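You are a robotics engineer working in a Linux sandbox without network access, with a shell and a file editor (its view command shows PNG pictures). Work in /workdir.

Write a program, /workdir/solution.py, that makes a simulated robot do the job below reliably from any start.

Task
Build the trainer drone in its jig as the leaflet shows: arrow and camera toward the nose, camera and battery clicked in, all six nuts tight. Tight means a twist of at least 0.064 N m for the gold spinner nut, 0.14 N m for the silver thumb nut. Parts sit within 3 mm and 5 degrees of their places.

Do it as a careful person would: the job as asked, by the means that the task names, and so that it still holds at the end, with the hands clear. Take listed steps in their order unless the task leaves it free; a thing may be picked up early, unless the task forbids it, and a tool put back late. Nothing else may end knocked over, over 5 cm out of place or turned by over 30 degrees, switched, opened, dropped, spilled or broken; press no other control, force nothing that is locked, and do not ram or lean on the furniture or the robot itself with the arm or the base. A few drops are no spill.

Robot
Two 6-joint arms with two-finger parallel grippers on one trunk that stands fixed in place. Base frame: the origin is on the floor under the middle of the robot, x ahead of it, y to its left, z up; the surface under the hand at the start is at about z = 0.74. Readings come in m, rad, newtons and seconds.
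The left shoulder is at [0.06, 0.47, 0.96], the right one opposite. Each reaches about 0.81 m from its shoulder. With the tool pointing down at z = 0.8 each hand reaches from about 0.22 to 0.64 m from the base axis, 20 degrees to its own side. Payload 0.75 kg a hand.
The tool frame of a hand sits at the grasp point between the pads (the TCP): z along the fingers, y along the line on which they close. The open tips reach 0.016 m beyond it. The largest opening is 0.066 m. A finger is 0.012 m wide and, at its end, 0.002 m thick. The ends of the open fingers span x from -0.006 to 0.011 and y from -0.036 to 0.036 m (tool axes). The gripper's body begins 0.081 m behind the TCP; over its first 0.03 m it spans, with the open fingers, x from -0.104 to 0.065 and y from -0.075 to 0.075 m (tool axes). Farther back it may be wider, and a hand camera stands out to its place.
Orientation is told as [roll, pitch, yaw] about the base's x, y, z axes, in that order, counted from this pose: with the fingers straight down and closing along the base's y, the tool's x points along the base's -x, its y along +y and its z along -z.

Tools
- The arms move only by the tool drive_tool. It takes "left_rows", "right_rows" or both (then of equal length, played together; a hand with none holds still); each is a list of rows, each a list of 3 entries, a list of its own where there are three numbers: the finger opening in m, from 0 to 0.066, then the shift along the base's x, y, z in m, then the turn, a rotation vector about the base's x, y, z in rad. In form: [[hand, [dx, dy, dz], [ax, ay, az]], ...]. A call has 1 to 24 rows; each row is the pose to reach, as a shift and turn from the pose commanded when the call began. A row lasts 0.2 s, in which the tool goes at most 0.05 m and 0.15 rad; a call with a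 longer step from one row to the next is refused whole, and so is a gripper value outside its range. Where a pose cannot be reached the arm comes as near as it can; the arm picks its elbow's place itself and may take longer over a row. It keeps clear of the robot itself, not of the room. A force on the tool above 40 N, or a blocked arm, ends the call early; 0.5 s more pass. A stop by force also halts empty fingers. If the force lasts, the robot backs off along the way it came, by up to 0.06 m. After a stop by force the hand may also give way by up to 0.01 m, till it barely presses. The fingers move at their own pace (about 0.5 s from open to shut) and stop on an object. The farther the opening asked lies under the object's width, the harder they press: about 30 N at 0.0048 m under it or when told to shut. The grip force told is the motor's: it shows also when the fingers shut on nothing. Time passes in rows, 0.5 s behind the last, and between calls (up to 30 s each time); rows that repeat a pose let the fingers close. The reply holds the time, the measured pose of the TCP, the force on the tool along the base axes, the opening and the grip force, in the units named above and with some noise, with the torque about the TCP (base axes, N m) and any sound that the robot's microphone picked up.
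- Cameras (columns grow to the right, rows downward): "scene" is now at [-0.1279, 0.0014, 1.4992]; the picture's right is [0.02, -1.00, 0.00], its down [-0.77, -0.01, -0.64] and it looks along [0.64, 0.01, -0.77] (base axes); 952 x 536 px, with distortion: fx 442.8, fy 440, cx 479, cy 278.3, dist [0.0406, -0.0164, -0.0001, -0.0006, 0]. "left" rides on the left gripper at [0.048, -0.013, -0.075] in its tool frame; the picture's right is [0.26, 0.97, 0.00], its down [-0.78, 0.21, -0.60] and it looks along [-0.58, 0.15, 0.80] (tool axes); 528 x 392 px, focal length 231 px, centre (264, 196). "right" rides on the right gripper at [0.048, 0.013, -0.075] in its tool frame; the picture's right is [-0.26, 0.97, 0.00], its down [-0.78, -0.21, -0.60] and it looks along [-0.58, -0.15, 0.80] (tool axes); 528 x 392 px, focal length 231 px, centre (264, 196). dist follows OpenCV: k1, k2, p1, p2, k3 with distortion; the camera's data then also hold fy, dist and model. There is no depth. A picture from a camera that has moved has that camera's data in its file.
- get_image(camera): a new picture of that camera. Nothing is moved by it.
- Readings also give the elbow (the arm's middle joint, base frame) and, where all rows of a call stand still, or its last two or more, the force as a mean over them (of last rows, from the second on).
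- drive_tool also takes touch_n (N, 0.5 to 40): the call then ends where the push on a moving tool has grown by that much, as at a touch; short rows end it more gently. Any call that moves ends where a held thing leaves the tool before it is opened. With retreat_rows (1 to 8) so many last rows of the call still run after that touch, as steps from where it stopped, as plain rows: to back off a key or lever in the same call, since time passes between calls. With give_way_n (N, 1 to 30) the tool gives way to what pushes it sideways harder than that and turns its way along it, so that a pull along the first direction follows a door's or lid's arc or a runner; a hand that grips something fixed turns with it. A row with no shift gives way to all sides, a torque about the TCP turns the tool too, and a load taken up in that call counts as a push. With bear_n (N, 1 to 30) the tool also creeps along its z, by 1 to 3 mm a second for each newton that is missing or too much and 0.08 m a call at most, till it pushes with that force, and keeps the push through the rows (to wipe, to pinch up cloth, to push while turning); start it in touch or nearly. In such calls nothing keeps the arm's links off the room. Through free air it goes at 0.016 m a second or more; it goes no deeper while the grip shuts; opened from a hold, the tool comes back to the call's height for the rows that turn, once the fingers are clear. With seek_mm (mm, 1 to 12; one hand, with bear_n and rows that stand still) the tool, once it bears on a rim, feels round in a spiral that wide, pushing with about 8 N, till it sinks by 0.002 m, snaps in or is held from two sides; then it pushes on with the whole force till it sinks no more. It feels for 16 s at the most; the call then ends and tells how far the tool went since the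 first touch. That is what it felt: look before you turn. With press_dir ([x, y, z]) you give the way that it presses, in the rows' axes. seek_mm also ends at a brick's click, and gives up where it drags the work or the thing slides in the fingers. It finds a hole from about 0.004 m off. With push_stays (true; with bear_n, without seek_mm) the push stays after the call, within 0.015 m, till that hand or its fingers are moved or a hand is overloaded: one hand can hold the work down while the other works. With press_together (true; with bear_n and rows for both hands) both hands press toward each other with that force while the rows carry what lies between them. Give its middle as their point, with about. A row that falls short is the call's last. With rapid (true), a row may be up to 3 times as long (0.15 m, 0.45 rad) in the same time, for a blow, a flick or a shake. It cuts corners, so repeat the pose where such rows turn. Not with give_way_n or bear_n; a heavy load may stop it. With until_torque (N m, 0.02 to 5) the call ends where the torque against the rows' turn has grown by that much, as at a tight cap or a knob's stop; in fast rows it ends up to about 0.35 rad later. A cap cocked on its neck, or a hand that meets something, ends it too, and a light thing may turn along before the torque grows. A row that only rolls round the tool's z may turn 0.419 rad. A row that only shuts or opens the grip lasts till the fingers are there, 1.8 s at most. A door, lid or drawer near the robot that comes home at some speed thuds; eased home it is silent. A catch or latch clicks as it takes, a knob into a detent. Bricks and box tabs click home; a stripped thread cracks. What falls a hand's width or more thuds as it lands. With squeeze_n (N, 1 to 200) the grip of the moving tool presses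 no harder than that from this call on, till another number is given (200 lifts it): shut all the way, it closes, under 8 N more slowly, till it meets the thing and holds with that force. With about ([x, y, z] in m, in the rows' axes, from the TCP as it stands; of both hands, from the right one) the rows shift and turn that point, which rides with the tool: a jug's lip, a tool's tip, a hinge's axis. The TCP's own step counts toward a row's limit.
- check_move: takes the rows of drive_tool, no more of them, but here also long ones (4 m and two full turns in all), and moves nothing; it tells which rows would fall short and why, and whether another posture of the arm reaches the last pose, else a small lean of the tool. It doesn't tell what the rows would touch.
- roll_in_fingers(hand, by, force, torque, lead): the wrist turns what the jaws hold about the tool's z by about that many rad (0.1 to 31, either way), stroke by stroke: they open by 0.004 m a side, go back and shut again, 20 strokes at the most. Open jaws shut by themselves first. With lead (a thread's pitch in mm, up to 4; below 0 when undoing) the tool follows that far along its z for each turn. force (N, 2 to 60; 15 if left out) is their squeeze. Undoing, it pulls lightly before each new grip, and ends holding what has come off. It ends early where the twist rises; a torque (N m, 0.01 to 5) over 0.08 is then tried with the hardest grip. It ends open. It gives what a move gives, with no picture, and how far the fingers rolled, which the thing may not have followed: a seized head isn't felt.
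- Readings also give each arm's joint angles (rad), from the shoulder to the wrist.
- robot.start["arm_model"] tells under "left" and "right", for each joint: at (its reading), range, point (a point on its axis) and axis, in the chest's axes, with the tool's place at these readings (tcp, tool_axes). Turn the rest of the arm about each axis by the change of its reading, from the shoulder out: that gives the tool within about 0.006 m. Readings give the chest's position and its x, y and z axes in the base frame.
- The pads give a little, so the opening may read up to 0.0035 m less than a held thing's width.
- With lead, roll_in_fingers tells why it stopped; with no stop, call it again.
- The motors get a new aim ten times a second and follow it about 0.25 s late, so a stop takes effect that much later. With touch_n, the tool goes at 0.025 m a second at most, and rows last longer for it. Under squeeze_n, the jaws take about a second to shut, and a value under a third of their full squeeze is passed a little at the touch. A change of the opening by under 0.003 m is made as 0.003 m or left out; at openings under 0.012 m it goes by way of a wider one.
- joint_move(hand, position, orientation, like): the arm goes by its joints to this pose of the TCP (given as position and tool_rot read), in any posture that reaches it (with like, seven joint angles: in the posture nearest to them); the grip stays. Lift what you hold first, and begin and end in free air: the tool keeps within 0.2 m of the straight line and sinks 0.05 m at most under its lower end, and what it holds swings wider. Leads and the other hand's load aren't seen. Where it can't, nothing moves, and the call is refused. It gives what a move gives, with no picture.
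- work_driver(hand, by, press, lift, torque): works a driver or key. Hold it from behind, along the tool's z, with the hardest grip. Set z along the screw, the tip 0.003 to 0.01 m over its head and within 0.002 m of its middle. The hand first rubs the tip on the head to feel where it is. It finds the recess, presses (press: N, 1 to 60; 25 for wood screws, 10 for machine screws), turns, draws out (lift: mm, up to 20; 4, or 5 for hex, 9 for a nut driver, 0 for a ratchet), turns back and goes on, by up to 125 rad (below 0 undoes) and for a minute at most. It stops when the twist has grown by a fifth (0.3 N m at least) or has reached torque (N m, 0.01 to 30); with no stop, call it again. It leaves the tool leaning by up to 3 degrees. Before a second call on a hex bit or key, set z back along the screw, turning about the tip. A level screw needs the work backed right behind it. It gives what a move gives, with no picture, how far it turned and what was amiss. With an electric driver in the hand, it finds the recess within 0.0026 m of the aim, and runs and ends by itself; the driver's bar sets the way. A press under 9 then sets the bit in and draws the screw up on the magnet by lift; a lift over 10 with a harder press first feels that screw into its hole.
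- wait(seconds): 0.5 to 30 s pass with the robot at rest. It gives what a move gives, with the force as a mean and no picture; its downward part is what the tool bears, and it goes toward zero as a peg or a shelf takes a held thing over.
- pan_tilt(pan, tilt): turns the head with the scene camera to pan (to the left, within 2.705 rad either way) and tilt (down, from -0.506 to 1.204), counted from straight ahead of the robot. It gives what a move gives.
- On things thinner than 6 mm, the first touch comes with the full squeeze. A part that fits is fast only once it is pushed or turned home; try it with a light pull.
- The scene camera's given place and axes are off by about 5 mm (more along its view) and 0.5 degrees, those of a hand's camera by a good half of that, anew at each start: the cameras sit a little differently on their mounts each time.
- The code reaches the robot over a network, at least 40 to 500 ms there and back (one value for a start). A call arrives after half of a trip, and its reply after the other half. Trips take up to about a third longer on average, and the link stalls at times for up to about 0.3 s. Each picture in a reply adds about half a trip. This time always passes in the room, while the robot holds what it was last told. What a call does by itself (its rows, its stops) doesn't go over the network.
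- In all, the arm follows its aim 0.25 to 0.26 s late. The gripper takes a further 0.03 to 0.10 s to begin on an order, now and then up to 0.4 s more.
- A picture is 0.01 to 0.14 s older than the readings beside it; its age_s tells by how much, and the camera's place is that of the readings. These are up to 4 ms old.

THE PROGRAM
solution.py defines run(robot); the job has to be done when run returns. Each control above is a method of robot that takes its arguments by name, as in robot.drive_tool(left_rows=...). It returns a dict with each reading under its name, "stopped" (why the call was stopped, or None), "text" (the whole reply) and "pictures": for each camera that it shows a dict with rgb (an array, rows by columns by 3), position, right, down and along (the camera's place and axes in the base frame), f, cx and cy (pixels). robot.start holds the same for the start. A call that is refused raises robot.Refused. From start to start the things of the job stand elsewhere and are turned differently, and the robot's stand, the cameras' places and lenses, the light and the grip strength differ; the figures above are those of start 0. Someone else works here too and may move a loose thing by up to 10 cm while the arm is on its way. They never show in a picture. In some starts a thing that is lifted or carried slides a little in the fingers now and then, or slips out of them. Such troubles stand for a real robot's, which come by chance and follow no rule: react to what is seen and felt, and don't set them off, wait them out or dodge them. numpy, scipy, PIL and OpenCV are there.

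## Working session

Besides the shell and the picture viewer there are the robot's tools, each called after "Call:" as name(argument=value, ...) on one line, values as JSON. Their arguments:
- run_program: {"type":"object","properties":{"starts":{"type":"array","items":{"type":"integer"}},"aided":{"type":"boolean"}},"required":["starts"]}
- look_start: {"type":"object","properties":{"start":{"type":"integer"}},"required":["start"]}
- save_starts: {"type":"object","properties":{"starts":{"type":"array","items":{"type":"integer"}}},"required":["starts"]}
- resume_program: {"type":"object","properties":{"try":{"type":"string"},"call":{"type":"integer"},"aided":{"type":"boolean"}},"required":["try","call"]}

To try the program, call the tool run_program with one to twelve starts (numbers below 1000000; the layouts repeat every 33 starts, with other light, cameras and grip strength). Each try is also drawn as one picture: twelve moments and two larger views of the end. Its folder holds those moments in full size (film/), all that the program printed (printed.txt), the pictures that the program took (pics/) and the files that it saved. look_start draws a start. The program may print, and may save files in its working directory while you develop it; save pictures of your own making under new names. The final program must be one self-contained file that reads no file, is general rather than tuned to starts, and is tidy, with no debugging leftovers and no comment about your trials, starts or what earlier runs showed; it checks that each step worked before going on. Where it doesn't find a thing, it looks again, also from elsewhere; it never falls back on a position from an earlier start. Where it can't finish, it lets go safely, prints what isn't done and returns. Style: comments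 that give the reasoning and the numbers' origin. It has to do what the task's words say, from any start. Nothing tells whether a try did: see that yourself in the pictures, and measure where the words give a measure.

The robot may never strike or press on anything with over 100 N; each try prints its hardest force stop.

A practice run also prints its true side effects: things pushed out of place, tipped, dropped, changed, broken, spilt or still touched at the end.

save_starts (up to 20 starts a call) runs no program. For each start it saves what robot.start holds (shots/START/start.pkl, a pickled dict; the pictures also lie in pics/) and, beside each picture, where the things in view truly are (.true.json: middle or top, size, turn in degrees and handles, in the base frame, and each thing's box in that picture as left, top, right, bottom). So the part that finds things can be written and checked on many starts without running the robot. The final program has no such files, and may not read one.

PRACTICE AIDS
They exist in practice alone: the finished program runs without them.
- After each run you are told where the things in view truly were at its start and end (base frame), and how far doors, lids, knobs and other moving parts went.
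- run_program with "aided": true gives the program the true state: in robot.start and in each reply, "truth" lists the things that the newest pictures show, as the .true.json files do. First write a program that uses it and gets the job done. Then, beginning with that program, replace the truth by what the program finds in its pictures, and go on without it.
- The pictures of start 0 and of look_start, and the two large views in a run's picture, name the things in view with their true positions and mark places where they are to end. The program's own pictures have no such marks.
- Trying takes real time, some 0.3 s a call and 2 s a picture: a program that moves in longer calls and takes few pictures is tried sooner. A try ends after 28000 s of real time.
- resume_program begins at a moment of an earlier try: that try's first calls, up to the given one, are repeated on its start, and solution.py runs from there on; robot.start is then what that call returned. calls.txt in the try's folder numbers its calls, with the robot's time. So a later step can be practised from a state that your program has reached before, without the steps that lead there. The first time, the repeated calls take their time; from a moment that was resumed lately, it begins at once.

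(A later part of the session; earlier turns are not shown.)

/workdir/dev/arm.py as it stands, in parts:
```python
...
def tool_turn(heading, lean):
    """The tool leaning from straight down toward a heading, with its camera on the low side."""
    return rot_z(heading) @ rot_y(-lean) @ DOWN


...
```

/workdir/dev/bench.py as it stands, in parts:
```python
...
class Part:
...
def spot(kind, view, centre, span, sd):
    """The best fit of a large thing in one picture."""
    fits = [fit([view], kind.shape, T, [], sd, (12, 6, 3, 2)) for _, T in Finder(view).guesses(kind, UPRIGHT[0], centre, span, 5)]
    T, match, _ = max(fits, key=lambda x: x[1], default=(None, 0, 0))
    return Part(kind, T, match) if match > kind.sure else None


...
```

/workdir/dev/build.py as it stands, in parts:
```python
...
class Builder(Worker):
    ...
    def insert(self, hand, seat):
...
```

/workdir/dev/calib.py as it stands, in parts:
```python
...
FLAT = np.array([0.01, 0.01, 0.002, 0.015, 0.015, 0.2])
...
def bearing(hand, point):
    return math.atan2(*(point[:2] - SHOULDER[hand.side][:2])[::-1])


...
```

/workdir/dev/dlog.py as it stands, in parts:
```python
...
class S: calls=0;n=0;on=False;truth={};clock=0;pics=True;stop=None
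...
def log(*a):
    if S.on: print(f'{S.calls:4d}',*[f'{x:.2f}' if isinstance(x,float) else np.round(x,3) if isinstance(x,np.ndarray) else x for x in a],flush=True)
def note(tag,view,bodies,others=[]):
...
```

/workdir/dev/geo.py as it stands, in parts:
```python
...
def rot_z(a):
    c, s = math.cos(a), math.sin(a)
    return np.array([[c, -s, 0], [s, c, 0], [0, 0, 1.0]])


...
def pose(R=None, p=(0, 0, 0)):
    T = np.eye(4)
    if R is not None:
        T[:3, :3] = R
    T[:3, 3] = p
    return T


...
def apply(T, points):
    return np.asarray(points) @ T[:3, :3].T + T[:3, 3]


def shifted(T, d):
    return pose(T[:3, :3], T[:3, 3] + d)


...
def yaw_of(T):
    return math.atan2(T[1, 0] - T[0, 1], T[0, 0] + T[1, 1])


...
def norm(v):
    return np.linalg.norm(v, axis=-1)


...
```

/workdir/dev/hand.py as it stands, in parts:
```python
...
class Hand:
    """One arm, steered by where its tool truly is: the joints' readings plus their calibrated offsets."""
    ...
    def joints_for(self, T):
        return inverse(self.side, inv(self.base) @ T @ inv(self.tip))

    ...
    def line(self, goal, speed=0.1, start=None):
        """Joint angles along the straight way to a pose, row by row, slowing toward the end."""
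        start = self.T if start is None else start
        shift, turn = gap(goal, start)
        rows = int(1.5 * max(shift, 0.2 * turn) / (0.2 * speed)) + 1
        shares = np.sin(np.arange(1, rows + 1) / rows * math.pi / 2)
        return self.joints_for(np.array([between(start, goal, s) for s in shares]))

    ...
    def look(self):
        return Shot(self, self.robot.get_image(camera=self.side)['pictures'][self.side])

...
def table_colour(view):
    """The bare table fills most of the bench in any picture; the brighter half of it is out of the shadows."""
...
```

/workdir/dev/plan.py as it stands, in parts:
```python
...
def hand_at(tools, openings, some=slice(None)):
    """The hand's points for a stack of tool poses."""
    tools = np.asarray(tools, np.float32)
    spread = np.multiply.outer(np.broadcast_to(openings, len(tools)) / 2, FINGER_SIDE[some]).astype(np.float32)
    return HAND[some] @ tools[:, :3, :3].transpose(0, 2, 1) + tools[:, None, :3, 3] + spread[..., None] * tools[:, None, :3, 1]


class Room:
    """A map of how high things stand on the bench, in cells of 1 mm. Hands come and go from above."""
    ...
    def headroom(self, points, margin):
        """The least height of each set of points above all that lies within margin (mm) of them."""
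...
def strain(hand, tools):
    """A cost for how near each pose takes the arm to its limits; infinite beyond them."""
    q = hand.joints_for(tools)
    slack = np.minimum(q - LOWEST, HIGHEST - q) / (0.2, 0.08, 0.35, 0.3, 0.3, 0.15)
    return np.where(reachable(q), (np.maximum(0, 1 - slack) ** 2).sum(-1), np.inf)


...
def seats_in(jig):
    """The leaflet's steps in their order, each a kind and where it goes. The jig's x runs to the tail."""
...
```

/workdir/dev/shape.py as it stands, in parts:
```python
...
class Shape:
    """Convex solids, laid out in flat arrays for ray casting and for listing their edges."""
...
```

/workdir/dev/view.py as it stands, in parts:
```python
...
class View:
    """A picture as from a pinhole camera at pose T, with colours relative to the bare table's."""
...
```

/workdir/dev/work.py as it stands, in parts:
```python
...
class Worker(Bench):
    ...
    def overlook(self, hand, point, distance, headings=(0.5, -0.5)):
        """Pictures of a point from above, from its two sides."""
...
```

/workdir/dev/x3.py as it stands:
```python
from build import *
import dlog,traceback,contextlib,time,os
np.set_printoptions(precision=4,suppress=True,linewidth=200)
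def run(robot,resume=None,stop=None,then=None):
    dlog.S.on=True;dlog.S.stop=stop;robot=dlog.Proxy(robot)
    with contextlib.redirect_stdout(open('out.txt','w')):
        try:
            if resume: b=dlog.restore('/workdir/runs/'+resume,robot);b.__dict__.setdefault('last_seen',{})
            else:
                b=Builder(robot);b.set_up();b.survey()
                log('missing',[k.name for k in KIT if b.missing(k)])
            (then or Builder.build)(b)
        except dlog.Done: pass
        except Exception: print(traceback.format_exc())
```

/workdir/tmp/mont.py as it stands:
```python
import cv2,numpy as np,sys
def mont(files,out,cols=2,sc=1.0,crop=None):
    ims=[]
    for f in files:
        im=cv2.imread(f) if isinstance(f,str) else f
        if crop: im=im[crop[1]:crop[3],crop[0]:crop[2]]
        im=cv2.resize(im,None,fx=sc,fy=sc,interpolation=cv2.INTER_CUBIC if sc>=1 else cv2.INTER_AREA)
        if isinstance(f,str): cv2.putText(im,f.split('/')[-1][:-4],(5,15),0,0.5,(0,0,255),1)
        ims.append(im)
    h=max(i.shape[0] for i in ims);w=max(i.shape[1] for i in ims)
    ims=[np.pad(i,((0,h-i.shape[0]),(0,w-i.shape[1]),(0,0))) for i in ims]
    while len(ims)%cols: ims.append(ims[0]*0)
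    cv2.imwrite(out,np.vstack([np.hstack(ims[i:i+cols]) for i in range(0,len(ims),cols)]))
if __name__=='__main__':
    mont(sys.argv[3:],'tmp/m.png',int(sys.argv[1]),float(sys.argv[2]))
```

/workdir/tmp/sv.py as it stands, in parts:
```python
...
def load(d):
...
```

```bash
cd /workdir; ls runs/016_start0 runs/016_start0/film | head -40; tail -45 runs/016_start0/out.txt | cut -c1-200; cat dev/dbg.py | head -40
```

```text
runs/016_start0:
calls.txt
film
film.png
marks
out.txt
pics
printed.txt
replies.txt
solution.py

runs/016_start0/film:
00_922s.png
01_971s.png
02_1024s.png
03_1079s.png
04_1138s.png
05_1199s.png
06_1263s.png
07_1331s.png
08_1401s.png
09_1477s.png
10_1557s.png
11_1571s.png
 575 strokes 60 right 36.00
 576 [ 0.693  0.797  1.241  0.091  0.483 -0.142] [ 0.882  1.086  0.671 -0.617  1.184  1.342]
 577 ([0.557, -0.05, 0.813], -152.0, 0)
 581 0 18.50 8.20 [ -2. -11.  22.  -5. -14.  12.] tz -0.01 [20.2 25.1 -0.1] ([0.557, -0.05, 0.813], 143.0, 0)
 586 1 19.30 8.20 [ -3. -13.  17.   2.  -5.   6.] tz 0.03 [7.3 9.1 0.8] ([0.557, -0.05, 0.813], 96.0, 0)
 591 2 19.30 8.80 [ 0. -9. 16.  1. -4.  7.] tz 0.05 [ -9.1 -13.4   0. ] ([0.557, -0.05, 0.813], 51.0, 0)
 596 3 19.30 7.90 [-2. -2.  0.  4.  2.  0.] tz -0.06 [ 8.9 14.7  3.2] ([0.557, -0.05, 0.813], 6.0, 0)
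 601 4 19.30 8.70 [ 1. -4.  7. -1. -1.  6.] tz 0.01 [ -9.1 -13.4  -0.7] ([0.557, -0.05, 0.813], -41.0, 0)
 602 MARK stroke clock 1287 cpu 1
 606 5 19.30 7.80 [ 1. -1.  2. -9.  2. 11.] tz -0.01 [ 9.1 10.8  0.3] ([0.557, -0.05, 0.813], -84.0, 0)
 611 6 19.30 8.70 [-1. -6. 10. -6. -5.  8.] tz 0.03 [ 3.7  2.5 -0.2] ([0.557, -0.05, 0.813], -129.0, 0)
 616 7 19.00 8.40 [-3. -6.  5.  3.  1.  3.] tz 0.02 [-12.2 -17.6   0.2] ([0.557, -0.05, 0.812], -174.0, 0)
 621 8 19.30 8.40 [-1. -5.  9. -1. -2.  5.] tz 0.01 [ 7.5  9.3 -0.8] ([0.557, -0.05, 0.812], 141.0, 0)
 626 9 19.30 8.10 [-0. -1.  2. -1.  2.  6.] tz -0.03 [14.1 19.7  2.9] ([0.557, -0.05, 0.812], 96.0, 0)
 627 MARK stroke clock 1336 cpu 1
 631 10 19.30 8.10 [-1. -7. 16. -0. -7.  8.] tz 0.03 [ 8.9 10.1  0.2] ([0.557, -0.05, 0.812], 51.0, 0)
 636 11 19.00 8.30 [ -2. -10.  17.  -1.  -8.   8.] tz -0.01 [13.2 17.5 -0.7] ([0.557, -0.05, 0.812], 6.0, 0)
 641 12 19.00 8.30 [-1. -9. 16. -7. -8. 16.] tz -0.04 [19.4 23.8  1.3] ([0.557, -0.05, 0.812], -39.0, 0)
 646 13 19.00 9.10 [-1. -7. 13. -3. -5.  5.] tz -0.01 [6.6 8.1 0. ] ([0.557, -0.05, 0.812], -83.0, 0)
 651 14 19.00 8.80 [-1. -7. 13. -9. -7. 12.] tz -0.07 [20.5 24.2 -0.2] ([0.557, -0.05, 0.812], -128.0, 0)
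 652 MARK stroke clock 1385 cpu 1
 656 15 19.00 8.40 [-2. -5.  6.  0. -0. -2.] tz -0.16 [ 0.2 -1.1 -0.4] ([0.557, -0.05, 0.812], -171.0, 0)
 661 16 19.00 12.00 [-1. -8. 12. -3. -3.  6.] tz 0.01 [-3.2 -6.7  0.3] ([0.557, -0.05, 0.812], 164.0, 0)
 666 17 18.80 9.10 [ -1. -11.  22.  -8. -11.   9.] tz -0.03 [19.4 22.5  1.8] ([0.557, -0.05, 0.812], 151.0, 0)
 671 18 18.20 7.90 [-3. -9. 14. -4. -9. 12.] tz 0.01 [17.6 21.1  0.7] ([0.557, -0.05, 0.812], 133.0, 0)
 676 19 19.30 7.60 [-1. -3.  5. -1. -0.  8.] tz 0.05 [ 0.7  0.9 -0.2] ([0.557, -0.05, 0.812], 132.0, 0)
 677 MARK stroke clock 1435 cpu 1
 681 20 19.30 8.60 [-2. -9. 14.  0. -5.  8.] tz 0.00 [10.3 14.1 -0.2] ([0.557, -0.05, 0.812], 130.0, 0)
 686 21 19.30 9.00 [ -2. -14.  23.   1. -10.   9.] tz 0.01 [-0.3 -1.2 -0.3] ([0.557, -0.05, 0.812], 129.0, 0)
 691 22 19.00 15.30 [ -1. -10.  17.  -7.  -8.   8.] tz -0.10 [18.5 22.3  1.6] ([0.557, -0.05, 0.812], 105.0, 0)
 696 23 18.20 12.20 [ -2. -15.  23.  -1. -10.   2.] tz -0.16 [ -7.7 -12.   -0.9] ([0.557, -0.05, 0.812], 99.0, 0)
 701 24 18.80 14.20 [-3. -2. -4.  5.  6. -1.] tz 0.00 [-10.4 -16.5   0.2] ([0.557, -0.05, 0.812], 94.0, 0)
 702 MARK stroke clock 1485 cpu 2
 706 25 19.00 19.20 [-0. -3.  5. -7.  1.  2.] tz -0.12 [19.1 25.4 -0.3] ([0.557, -0.05, 0.812], 64.0, 0)
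 711 26 17.90 15.40 [ -1. -15.  28.  -7. -16.   6.] tz -0.12 [19.3 23.7  0.2] ([0.557, -0.05, 0.812], 55.0, 0)
 716 27 18.50 16.20 [ -3. -16.  25.   1. -11.   3.] tz -0.12 [11.6 12.2  0.1] ([0.557, -0.05, 0.812], 54.0, 0)
 721 28 18.50 22.60 [-1. -6.  9. -6. -4.  9.] tz 0.04 [17.5 23.1  1.9] ([0.557, -0.05, 0.812], 46.0, 0)
 726 29 18.80 21.50 [ -3. -13.  19.  -1.  -8.  10.] tz -0.01 [-11.1 -16.6   0.7] ([0.557, -0.05, 0.812], 43.0, 0)
 727 MARK stroke clock 1533 cpu 2
 731 30 18.80 22.60 [ -2. -12.  19.  -0. -10.   6.] tz -0.02 [10.9 14.9  0.5] ([0.557, -0.05, 0.812], 40.0, 0)
 736 31 18.80 30.30 [ -2. -15.  19.  -0.  -5.  -4.] tz -0.18 [-16.7 -23.3  -0.3] ([0.557, -0.05, 0.812], 13.0, 0)
 741 32 17.90 30.30 [-1. -7. 10. -3. -3. 15.] tz 0.07 [19.4 25.  -0.3] ([0.557, -0.05, 0.812], 2.0, 0)
 746 33 18.80 30.10 [ -2. -11.  20.  -9. -11.  15.] tz -0.02 [20.5 25.4  0.2] ([0.557, -0.05, 0.812], -4.0, 0)
from view import *
import pickle,sys,glob
sys.path.insert(0,'/workdir/tmp')
from mont import mont
np.set_printoptions(precision=4,suppress=True,linewidth=200)
def draw(view,bodies,sc=2,crop=None,others=[],label='',pad=12):
    im=np.clip(view.image[...,::-1]*165,0,255).astype(np.uint8)
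    O=[Outline(view,s,T,[b for b in bodies if b[1] is not T]+others,1500) for s,T in bodies]
    if isinstance(crop,str):
        uv=np.vstack([o.uv for o in O]+[np.zeros((0,2))])
        crop=None if len(uv)==0 else np.r_[np.maximum(uv.min(0)-pad,0),np.minimum(uv.max(0)+pad,view.size)].astype(int)
    if crop is None: crop=(0,0,*view.size)
    if sc>20: sc=sc/max(crop[2]-crop[0],crop[3]-crop[1])
    im=cv2.resize(im[crop[1]:crop[3],crop[0]:crop[2]],None,fx=sc,fy=sc,interpolation=cv2.INTER_CUBIC)
    for o,col in zip(O,[(0,255,0),(255,0,255),(255,255,0),(0,255,255)]*9):
        for u in o.uv:
            u=np.rint((u-crop[:2]+0.5)*sc-0.5).astype(int)
            if 0<=u[0]<im.shape[1] and 0<=u[1]<im.shape[0]: im[u[1],u[0]]=col; im[u[1],u[0]-1]=col if sc>3 else im[u[1],u[0]-1]
    cv2.putText(im,str(label),(3,12),0,0.4,(0,0,255),1)
    return im
def loadpics(run):
    return [l for l in pickle.load(open(glob.glob(f'/workdir/runs/{run}*')[0]+'/log.pkl','rb')) if l[1].startswith('pic')]
def finger_cover(L,h):
    a=np.max([l[2]['rgb'].max(2) for l in L if l[0]==h],0);m=(np.percentile([l[2]['rgb'].max(2) for l in L if l[0]==h],80,axis=0)<75).astype(np.uint8)
    m=cv2.morphologyEx(m,cv2.MORPH_CLOSE,np.ones((9,9)));return cv2.dilate(m,np.ones((7,7)))
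def align(v,S,T,others=[],rng=24,st=6,top=6,sd=[.01,.01,.01,.08,.08,.08],rolls=(-0.05,0,0.05)):
    """coarse: turn about the camera to maximise paint likeness"""
    o=Outline(v,S,T,others,400);P=apply(T,o.points);res=[]
    for r in rolls:
      for du in range(-rng,rng+1,st):
        for dv in range(-rng,rng+1,st):
            R=rot(v.T[:3,:3]@[dv/v.f,du/v.f,r]);uv=v.pixels((P-v.eye)@R.T+v.eye)
            c=v.colours(np.stack([uv-2*o.across,uv+2*o.across]));k=(o.paints!=UNKNOWN)
            w=1+3*(SCATTER[o.paints]>0.2)+2*(LIGHT[o.paints]<0.5)
            res.append(((likeness(c,o.paints)*w*k).sum(),turned(T,R,v.eye)))
    res.sort(key=lambda x:-x[0])
    out=[fit([v],S,t,others,sd,(8,5,3,2)) for _,t in res[:top]]
    return max(out,key=lambda x:x[1])
def bundle(build,p,free,views,Ts,iters=6,reach=(4,3,2,2,2,2),prior=3.0,others=None,ties=None):
    p=dict(p);p0=dict(p);Ts=list(Ts);n=len(free)
```

View /workdir/start0/pics/000_scene.png

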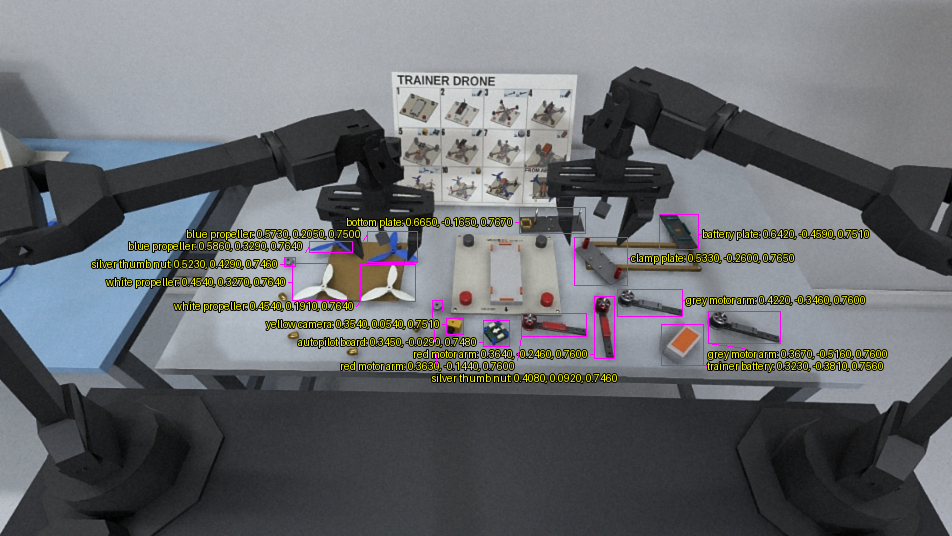

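```bash
cd /workdir; cat runs/016_start0/printed.txt | cut -c1-1500; ls runs/016_start0/pics | tail -5; tail -30 runs/016_start0/replies.txt | cut -c1-400
```

```text
802_right.png
808_right.json
808_right.png
813_right.json
813_right.png
right_joint angles: [0.899, 1.077, 0.0, 0.689, -0.656, 1.133, 1.346]
right_elbow: [0.242, -0.2411, 1.0499]
right joints allow a turn about the tool's z of: [1.571, -4.363]
chest position: [-0.0002, 0.0, 0.96]
chest axes: [[1.0, 0.0, 0.0], [0.0, 1.0, 0.0], [0.0, 0.0, 1.0]]
head pan, tilt: [0.0, 0.901]
stops so far: 2, the hardest at 40 N
--- 747 drive_tool {}
clock: 1571.0
left_position: [0.2815, 0.463, 0.994]
left_tool_rot: [-0.045, -0.024, -0.3]
left_wrist_force: [-0.5, -0.4, 0.4]
left_ft_torque: [-0.01, 0.01, 0.02]
left_width: 0.0658
left_grip_force: 0.0
left_joint angles: [-0.014, -0.438, 0.0, 2.224, 0.052, 1.349, -0.326]
left_elbow: [-0.013, 0.4689, 1.257]
right_position: [0.5473, -0.0434, 0.8356]
right_tool_rot: [-0.053, -0.669, 0.836]
right_wrist_force: [13.4, 12.0, -1.1]
right_ft_torque: [-0.18, 0.23, 0.05]
right_width: 0.0263
right_grip_force: 0.0
right_joint angles: [0.712, 0.796, 0.0, 1.243, 0.058, 0.435, -0.15]
right_elbow: [0.2539, -0.3031, 1.128]
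right joints allow a turn about the tool's z of: [3.142, -2.793]
chest position: [-0.0002, 0.0, 0.96]
chest axes: [[1.0, 0.0, 0.0], [0.0, 1.0, 0.0], [0.0, 0.0, 1.0]]
head pan, tilt: [0.0, 0.901]
stops so far: 2, the hardest at 40 N
```

View /workdir/runs/016_start0/film/11_1571s.png

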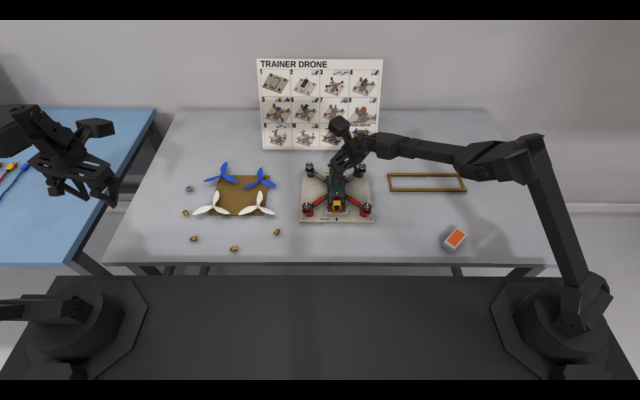

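```bash
cd /workdir; cat >> dev/x4.py <<'E'

def truths(b,near=.2):
    for t in dlog.S.truth:
        if norm(np.array(t['centre'][:2])-b.jig[:2,3])<near: log('   T',{k:v for k,v in t.items() if k not in('box',)})
def third(b):
    hand=b.move.hand;seat=b.move.goal
    hand.look();truths(b)
    hand.go(shifted(hand.T,.03*UP))
    hand.opening=WIDEST
    b.built.append(Part(THUMB_NUT,seat))
    for s in b.overlook(hand,b.jig[:3,3]+.05*UP,.2,(.9,0,-.9)): note('o',s,[p.body for p in b.built])
    truths(b)
E
cat > solution.py <<'E'
import sys;sys.path.insert(0,'/workdir/dev')
import x3,x4
def run(robot): x3.run(robot,'016_start0/marks/727.pkl',then=x4.third)
E
tail -3 runs/016_start0/calls.txt; sed -n 727p runs/016_start0/calls.txt | cut -c1-200; head -3 runs/016_start0/calls.txt | cut -c1-200
```

```text
745 1567.5 s drive_tool
746 1567.7 s get_image
747 1571.0 s drive_tool
727 1533.2 s drive_tool
1 1.9 s joint_move
2 3.7 s joint_move
3 4.9 s pan_tilt
```

Call:
resume_program(try="016_start0", call=727, aided=true)

```text
start 0: the program ran to its end; ended at 1548 s after 8 calls; force stops 0; side effects: none; picture: runs/017_start0/film.png
truly, at the start (base frame, m): bottom plate middle [0.665, -0.165, 0.767], turned -176.0 degrees; red motor arm middle [0.364, -0.246, 0.76], turned -1.0 degrees; red motor arm middle [0.363, -0.144, 0.76], turned 82.0 degrees; grey motor arm middle [0.422, -0.346, 0.76], turned 76.0 degrees; grey motor arm middle [0.367, -0.516, 0.76], turned 72.0 degrees; clamp plate middle [0.533, -0.26, 0.765], turned -58.0 degrees; autopilot board middle [0.345, -0.029, 0.748], turned -146.0 degrees; battery plate middle [0.642, -0.459, 0.751], turned -84.0 degrees; white propeller middle [0.454, 0.327, 0.764], turned 0.0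 degrees; blue propeller middle [0.586, 0.329, 0.764], turned 0.0 degrees; white propeller middle [0.454, 0.191, 0.764], turned 0.0 degrees; blue propeller middle [0.573, 0.205, 0.75], turned 6.0 degrees; yellow camera middle [0.354, 0.054, 0.751], turned 157.0 degrees; silver thumb nut middle [0.408, 0.092, 0.746], turned 147.0 degrees; silver thumb nut middle [0.523, 0.429, 0.746], turned -35.0 degrees; trainer battery middle [0.323, -0.381, 0.756], turned 45.0 degrees
truly, at the end (base frame, m): bottom plate middle [0.493, -0.05, 0.791], turned -90.0 degrees; red motor arm middle [0.453, -0.104, 0.788], turned -133.0 degrees; red motor arm middle [0.453, 0.004, 0.788], turned 133.0 degrees; grey motor arm middle [0.558, 0.002, 0.788], turned 44.0 degrees; grey motor arm middle [0.557, -0.103, 0.788], turned -45.0 degrees; clamp plate middle [0.505, -0.05, 0.789], turned -90.0 degrees; battery plate middle [0.505, -0.05, 0.809], turned -90.0 degrees; white propeller middle [0.454, 0.327, 0.764], turned 0.0 degrees; blue propeller middle [0.586, 0.329, 0.764], turned 0.0 degrees; white propeller middle [0.454, 0.191, 0.764], turned 0.0 degrees; blue propeller middle [0.573, 0.205, 0.75], turned 6.0 degrees; yellow camera middle [0.426, -0.05, 0.781], turned -90.0 degrees; silver thumb nut middle [0.557, -0.05, 0.812], turned 43.0 degrees; silver thumb nut middle [0.523, 0.429, 0.746], turned -35.0 degrees; trainer battery middle [0.323, -0.381, 0.756], turned 45.0 degrees; gold spinner nut middle [0.356, 0.126, 0.747], turned 30.0 degrees
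```

```bash
cd /workdir; grep -v "prop\|gold\|battery'" runs/017_start0/out.txt | cut -c1-190; python tmp/nv.py 017 2 1.6 _o
```

```text
 728    T {'name': 'bottom plate', 'centre': [0.493, -0.05, 0.791], 'size': [0.056, 0.152, 0.054], 'yaw': -90.0, 'tilt': 0, 'foot_top_z': [0.764, 0.818]}
 728    T {'name': 'red motor arm', 'centre': [0.453, -0.103, 0.788], 'size': [0.129, 0.031, 0.041], 'yaw': -133.0, 'tilt': 0, 'foot_top_z': [0.767, 0.808]}
 728    T {'name': 'red motor arm', 'centre': [0.453, 0.004, 0.788], 'size': [0.129, 0.031, 0.041], 'yaw': 133.0, 'tilt': 0, 'foot_top_z': [0.767, 0.808]}
 728    T {'name': 'grey motor arm', 'centre': [0.558, 0.002, 0.788], 'size': [0.129, 0.031, 0.041], 'yaw': 44.0, 'tilt': 1, 'foot_top_z': [0.767, 0.808]}
 728    T {'name': 'grey motor arm', 'centre': [0.557, -0.103, 0.788], 'size': [0.129, 0.031, 0.041], 'yaw': -45.0, 'tilt': 0, 'foot_top_z': [0.767, 0.808]}
 728    T {'name': 'clamp plate', 'centre': [0.505, -0.05, 0.789], 'size': [0.048, 0.122, 0.031], 'yaw': -90.0, 'tilt': 3, 'foot_top_z': [0.771, 0.807]}
 728    T {'name': 'autopilot board', 'centre': [0.505, -0.05, 0.785], 'size': [0.038, 0.038, 0.017], 'yaw': -90.0, 'tilt': 3, 'foot_top_z': [0.776, 0.794]}
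 728    T {'name': 'battery plate', 'centre': [0.505, -0.05, 0.809], 'size': [0.044, 0.126, 0.01], 'yaw': -90.0, 'tilt': 3, 'foot_top_z': [0.802, 0.817]}
 728    T {'name': 'yellow camera', 'centre': [0.426, -0.05, 0.781], 'size': [0.022, 0.027, 0.027], 'yaw': -90.0, 'tilt': 0, 'foot_top_z': [0.767, 0.794]}
 728    T {'name': 'silver thumb nut', 'centre': [0.557, -0.05, 0.812], 'size': [0.02, 0.02, 0.013], 'yaw': 43.0, 'tilt': 0, 'foot_top_z': [0.805, 0.818]}
 735    T {'name': 'bottom plate', 'centre': [0.493, -0.05, 0.791], 'size': [0.056, 0.152, 0.054], 'yaw': -90.0, 'tilt': 0, 'foot_top_z': [0.764, 0.818]}
 735    T {'name': 'red motor arm', 'centre': [0.453, -0.104, 0.788], 'size': [0.129, 0.031, 0.041], 'yaw': -133.0, 'tilt': 0, 'foot_top_z': [0.767, 0.808]}
 735    T {'name': 'red motor arm', 'centre': [0.453, 0.004, 0.788], 'size': [0.129, 0.031, 0.041], 'yaw': 133.0, 'tilt': 0, 'foot_top_z': [0.767, 0.808]}
 735    T {'name': 'grey motor arm', 'centre': [0.558, 0.002, 0.788], 'size': [0.129, 0.031, 0.041], 'yaw': 44.0, 'tilt': 1, 'foot_top_z': [0.767, 0.808]}
 735    T {'name': 'grey motor arm', 'centre': [0.557, -0.103, 0.788], 'size': [0.129, 0.031, 0.041], 'yaw': -45.0, 'tilt': 1, 'foot_top_z': [0.767, 0.808]}
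 735    T {'name': 'clamp plate', 'centre': [0.505, -0.05, 0.789], 'size': [0.048, 0.122, 0.031], 'yaw': -90.0, 'tilt': 3, 'foot_top_z': [0.771, 0.807]}
 735    T {'name': 'battery plate', 'centre': [0.505, -0.05, 0.809], 'size': [0.044, 0.126, 0.01], 'yaw': -90.0, 'tilt': 3, 'foot_top_z': [0.801, 0.817]}
 735    T {'name': 'yellow camera', 'centre': [0.426, -0.05, 0.781], 'size': [0.022, 0.027, 0.027], 'yaw': -90.0, 'tilt': 0, 'foot_top_z': [0.767, 0.794]}
 735    T {'name': 'silver thumb nut', 'centre': [0.557, -0.05, 0.812], 'size': [0.02, 0.02, 0.013], 'yaw': 43.0, 'tilt': 0, 'foot_top_z': [0.805, 0.818]}
3
```

View /workdir/tmp/m.png

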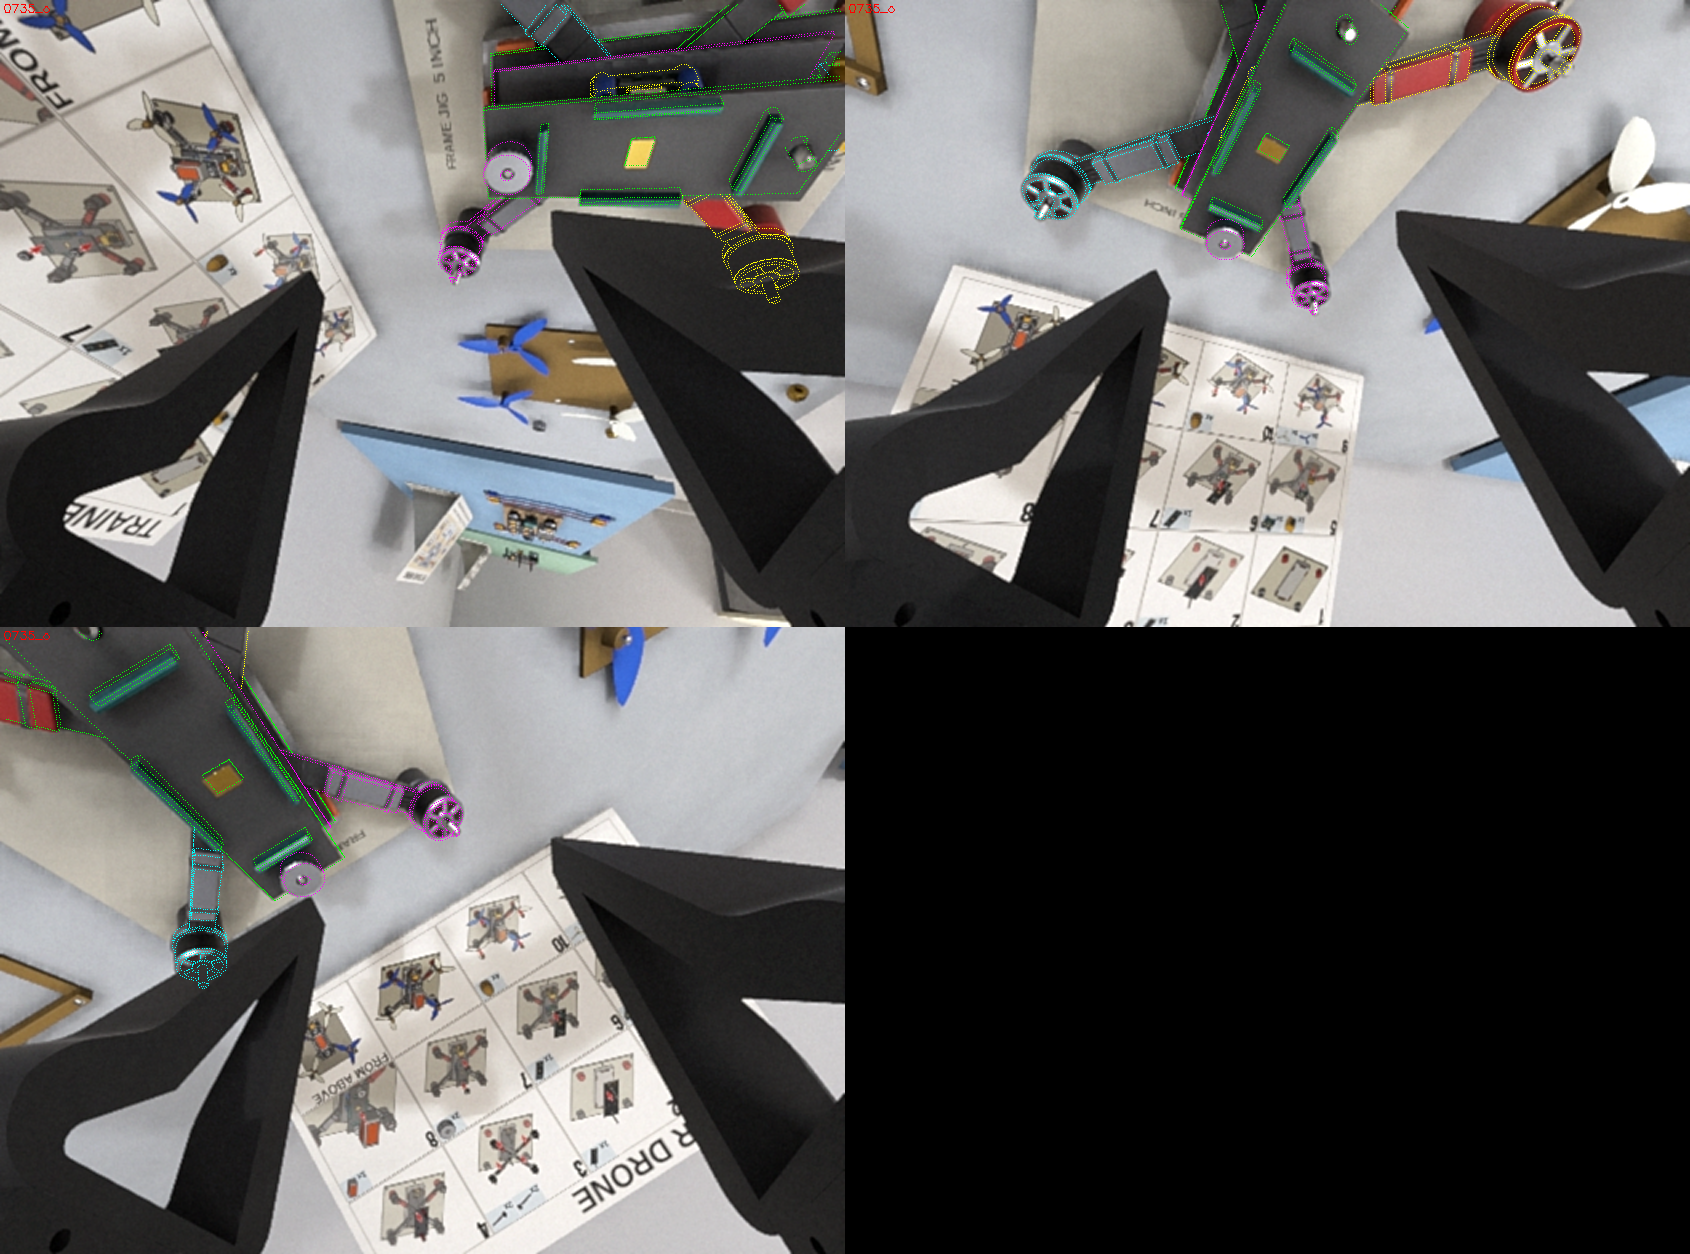

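```bash
cd /workdir; ls shots | wc -l; ls tmp/*.pkl; cat > tmp/t31.py <<'E'
import sys;sys.path.insert(0,'/workdir/dev')
from bench import *
import pickle,glob
J={}
for s in range(33):
    st=pickle.load(open(f'/workdir/shots/{s}/start.pkl','rb'));p=st['pictures']['scene']
    v=View(p,table_colour(View(p,1.0)));j=spot(JIG,v,(.45,0),(.3,.45),FLAT)
    if j is None: print(s,None);continue
    J[s]=j.T
    d=lambda x,y:min(norm(apply(j.T,[x*MM,y*MM,0])[:2]-S[:2]) for S in SHOULDER.values())
    print(s,j.T[:2,3].round(3),round(math.degrees(yaw_of(j.T)),1),'studs %.3f %.3f'%(d(52,0),d(-52,0)),'motors %.3f %.3f %.3f %.3f'%tuple(d(x,y) for x in(87,-87) for y in(87,-87)))
pickle.dump(J,open('/workdir/tmp/jigs.pkl','wb'))
E
python tmp/t31.py
```

```text
33
tmp/jig.pkl
tmp/jigs.pkl
0 [ 0.509 -0.045] -0.1 studs 0.657 0.581 motors 0.686 0.633 0.561 0.495
1 [0.458 0.108] -0.1 studs 0.578 0.501 motors 0.558 0.661 0.415 0.546
2 [ 0.515 -0.104] 0.1 studs 0.625 0.544 motors 0.706 0.610 0.583 0.462
3 [0.507 0.01 ] 0.5 studs 0.679 0.607 motors 0.651 0.664 0.519 0.533
4 [ 0.507 -0.044] -0.0 studs 0.656 0.581 motors 0.684 0.633 0.559 0.495
5 [ 0.458 -0.005] -0.1 studs 0.647 0.580 motors 0.621 0.615 0.497 0.490
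6 [ 0.55  -0.005] 0.3 studs 0.715 0.639 motors 0.695 0.691 0.560 0.553
7 [ 0.516 -0.141] 0.1 studs 0.605 0.521 motors 0.684 0.594 0.556 0.441
8 [0.514 0.002] 0.2 studs 0.690 0.618 motors 0.662 0.665 0.530 0.532
9 [0.456 0.001] 0.4 studs 0.649 0.582 motors 0.615 0.618 0.492 0.493
10 [0.494 0.   ] -0.1 studs 0.676 0.605 motors 0.647 0.647 0.517 0.517
11 [ 0.549 -0.053] 0.1 studs 0.684 0.604 motors 0.722 0.665 0.593 0.521
12 [ 0.506 -0.093] 0.4 studs 0.625 0.545 motors 0.707 0.608 0.586 0.462
13 [ 0.506 -0.069] -0.2 studs 0.639 0.562 motors 0.700 0.618 0.578 0.477
14 [ 0.545 -0.048] 0.1 studs 0.683 0.605 motors 0.716 0.663 0.586 0.521
15 [0.503 0.041] -0.2 studs 0.655 0.581 motors 0.631 0.679 0.494 0.554
16 [ 0.449 -0.041] 0.4 studs 0.616 0.545 motors 0.637 0.587 0.521 0.456
17 [0.497 0.049] 0.2 studs 0.645 0.571 motors 0.621 0.680 0.484 0.557
18 [0.508 0.043] -0.0 studs 0.658 0.583 motors 0.634 0.684 0.496 0.559
19 [ 0.509 -0.105] -0.5 studs 0.620 0.540 motors 0.702 0.603 0.581 0.457
20 [ 0.505 -0.101] -0.1 studs 0.619 0.539 motors 0.700 0.602 0.580 0.455
21 [0.451 0.011] 0.0 studs 0.638 0.571 motors 0.606 0.620 0.481 0.498
22 [0.505 0.051] 0.4 studs 0.650 0.575 motors 0.627 0.688 0.488 0.563
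23 [0.506 0.155] 0.5 studs 0.590 0.505 motors 0.579 0.668 0.426 0.541
24 [ 0.501 -0.007] -0.2 studs 0.676 0.605 motors 0.657 0.647 0.527 0.516
25 [ 0.492 -0.002] 0.2 studs 0.673 0.603 motors 0.646 0.644 0.517 0.514
26 [0.455 0.002] 0.2 studs 0.647 0.580 motors 0.614 0.618 0.490 0.493
27 [ 0.516 -0.105] 0.0 studs 0.625 0.544 motors 0.706 0.610 0.583 0.462
28 [ 0.553 -0.007] -0.3 studs 0.715 0.640 motors 0.699 0.691 0.563 0.553
29 [ 0.502 -0.057] -0.5 studs 0.644 0.569 motors 0.690 0.621 0.566 0.482
30 [0.501 0.038] -0.2 studs 0.655 0.581 motors 0.631 0.675 0.494 0.550
31 [ 0.502 -0.147] 0.1 studs 0.590 0.506 motors 0.669 0.579 0.542 0.426
32 [ 0.495 -0.101] -0.1 studs 0.611 0.532 motors 0.693 0.593 0.574 0.448
```

```bash
cd /workdir; cat > tmp/t32.py <<'E'
import sys;sys.path.insert(0,'/workdir/dev')
from build import *
import pickle,time
class R: start=pickle.load(open('/workdir/shots/0/start.pkl','rb'))
hands=[Hand(R,s) for s in SHOULDER]
J=pickle.load(open('/workdir/tmp/jigs.pkl','rb'))
DISC=Shape([rod(0,0,0,6.7,64,WHITE)])
def grid(hand,room,seat,low,width):
    angles=bearing(hand,seat[:3,3])+np.radians(np.arange(268,-269,-4));leans=np.radians(np.arange(-44,61,4))
    holds=[]
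    for l in leans:
        Rr=tool_turn(0,l);drop=3*math.cos(l)+5*abs(math.sin(l));holds.append(pose(Rr,(low+drop)*MM*UP-Rr@PAD))
    tools=np.array([pose(rot_z(a),seat[:3,3]) for a in angles])[:,None]@np.array(holds)
    q=hand.joints_for(tools);ok=strain(hand,tools)<1.0
    t=tools[ok];ok[ok]=np.concatenate([(room.headroom(hand_at(t[k:k+200],width+.007),1)>0)&(room.headroom(hand_at(t[k:k+200],width),1)>0) for k in range(0,len(t),200)]+[np.zeros(0,bool)])
    out=[]
    for steps in ((0,),(-1,0,1)):
        run=np.zeros(ok.shape,int)
        for i in range(1,len(angles)):
            for s in steps:
                cont=np.roll(ok[i-1],s)&(abs(q[i]-np.roll(q[i-1],s,0)).max(1)<.25)
                run[i]=np.maximum(run[i],ok[i]*cont*(np.roll(run[i-1],s)+1))
        i,j=np.unravel_index(run.argmax(),run.shape);out.append((int(run.max()*4),round(math.degrees(leans[j]))))
    return out
for s in map(int,sys.argv[1:]):
    jig=J[s];S=seats_in(jig);line=[]
    for i,(kind,seat) in enumerate(S):
        if kind not in(THUMB_NUT,SPINNER): continue
        bodies=[(JIG.shape,jig)]+[(DISC if k in(BLUE_PROP,WHITE_PROP) else k.shape,T) for n,(k,T) in enumerate(S[:11 if kind is THUMB_NUT else 20]) if n!=i]
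        room=Room(bodies)
        r=[grid(h,room,seat,*((7.5,.0196) if kind is THUMB_NUT else (3,.0138))) for h in hands]
        line.append(f'{min(norm(seat[:2,3]-x[:2]) for x in SHOULDER.values()):.3f} fix {max(x[0] for x in r)} var {max(x[1] for x in r)[0]}')
    print(s,' | '.join(line),flush=True)
E
time python tmp/t32.py 0 1 3 6 11 8
```

```text
0 0.656 fix (96, 32) var 116 | 0.581 fix (116, 4) var 116 | 0.686 fix (88, 44) var 96 | 0.633 fix (128, 32) var 128 | 0.560 fix (336, -4) var 344 | 0.494 fix (344, -24) var 344
1 0.578 fix (80, -36) var 104 | 0.501 fix (344, -24) var 344 | 0.558 fix (336, -8) var 344 | 0.662 fix (88, 32) var 112 | 0.415 fix (344, -24) var 344 | 0.547 fix (336, 0) var 344
3 0.678 fix (60, 32) var 72 | 0.607 fix (84, 28) var 88 | 0.650 fix (112, 36) var 120 | 0.664 fix (104, 40) var 112 | 0.518 fix (344, -16) var 344 | 0.532 fix (336, -12) var 344
6 0.714 fix (36, 48) var 44 | 0.639 fix (72, 40) var 76 | 0.695 fix (80, 44) var 88 | 0.690 fix (80, 44) var 88 | 0.559 fix (336, -8) var 344 | 0.552 fix (336, -8) var 344
11 0.684 fix (44, 44) var 48 | 0.605 fix (152, 20) var 152 | 0.723 fix (56, 48) var 60 | 0.665 fix (104, 40) var 104 | 0.593 fix (168, 8) var 168 | 0.520 fix (344, -16) var 344
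8 0.689 fix (40, 44) var 44 | 0.617 fix (92, 20) var 116 | 0.662 fix (104, 40) var 112 | 0.665 fix (104, 40) var 108 | 0.529 fix (344, -16) var 344 | 0.532 fix (336, -12) var 344
real	0m8.807s
user	0m8.651s
sys	0m0.216s
```

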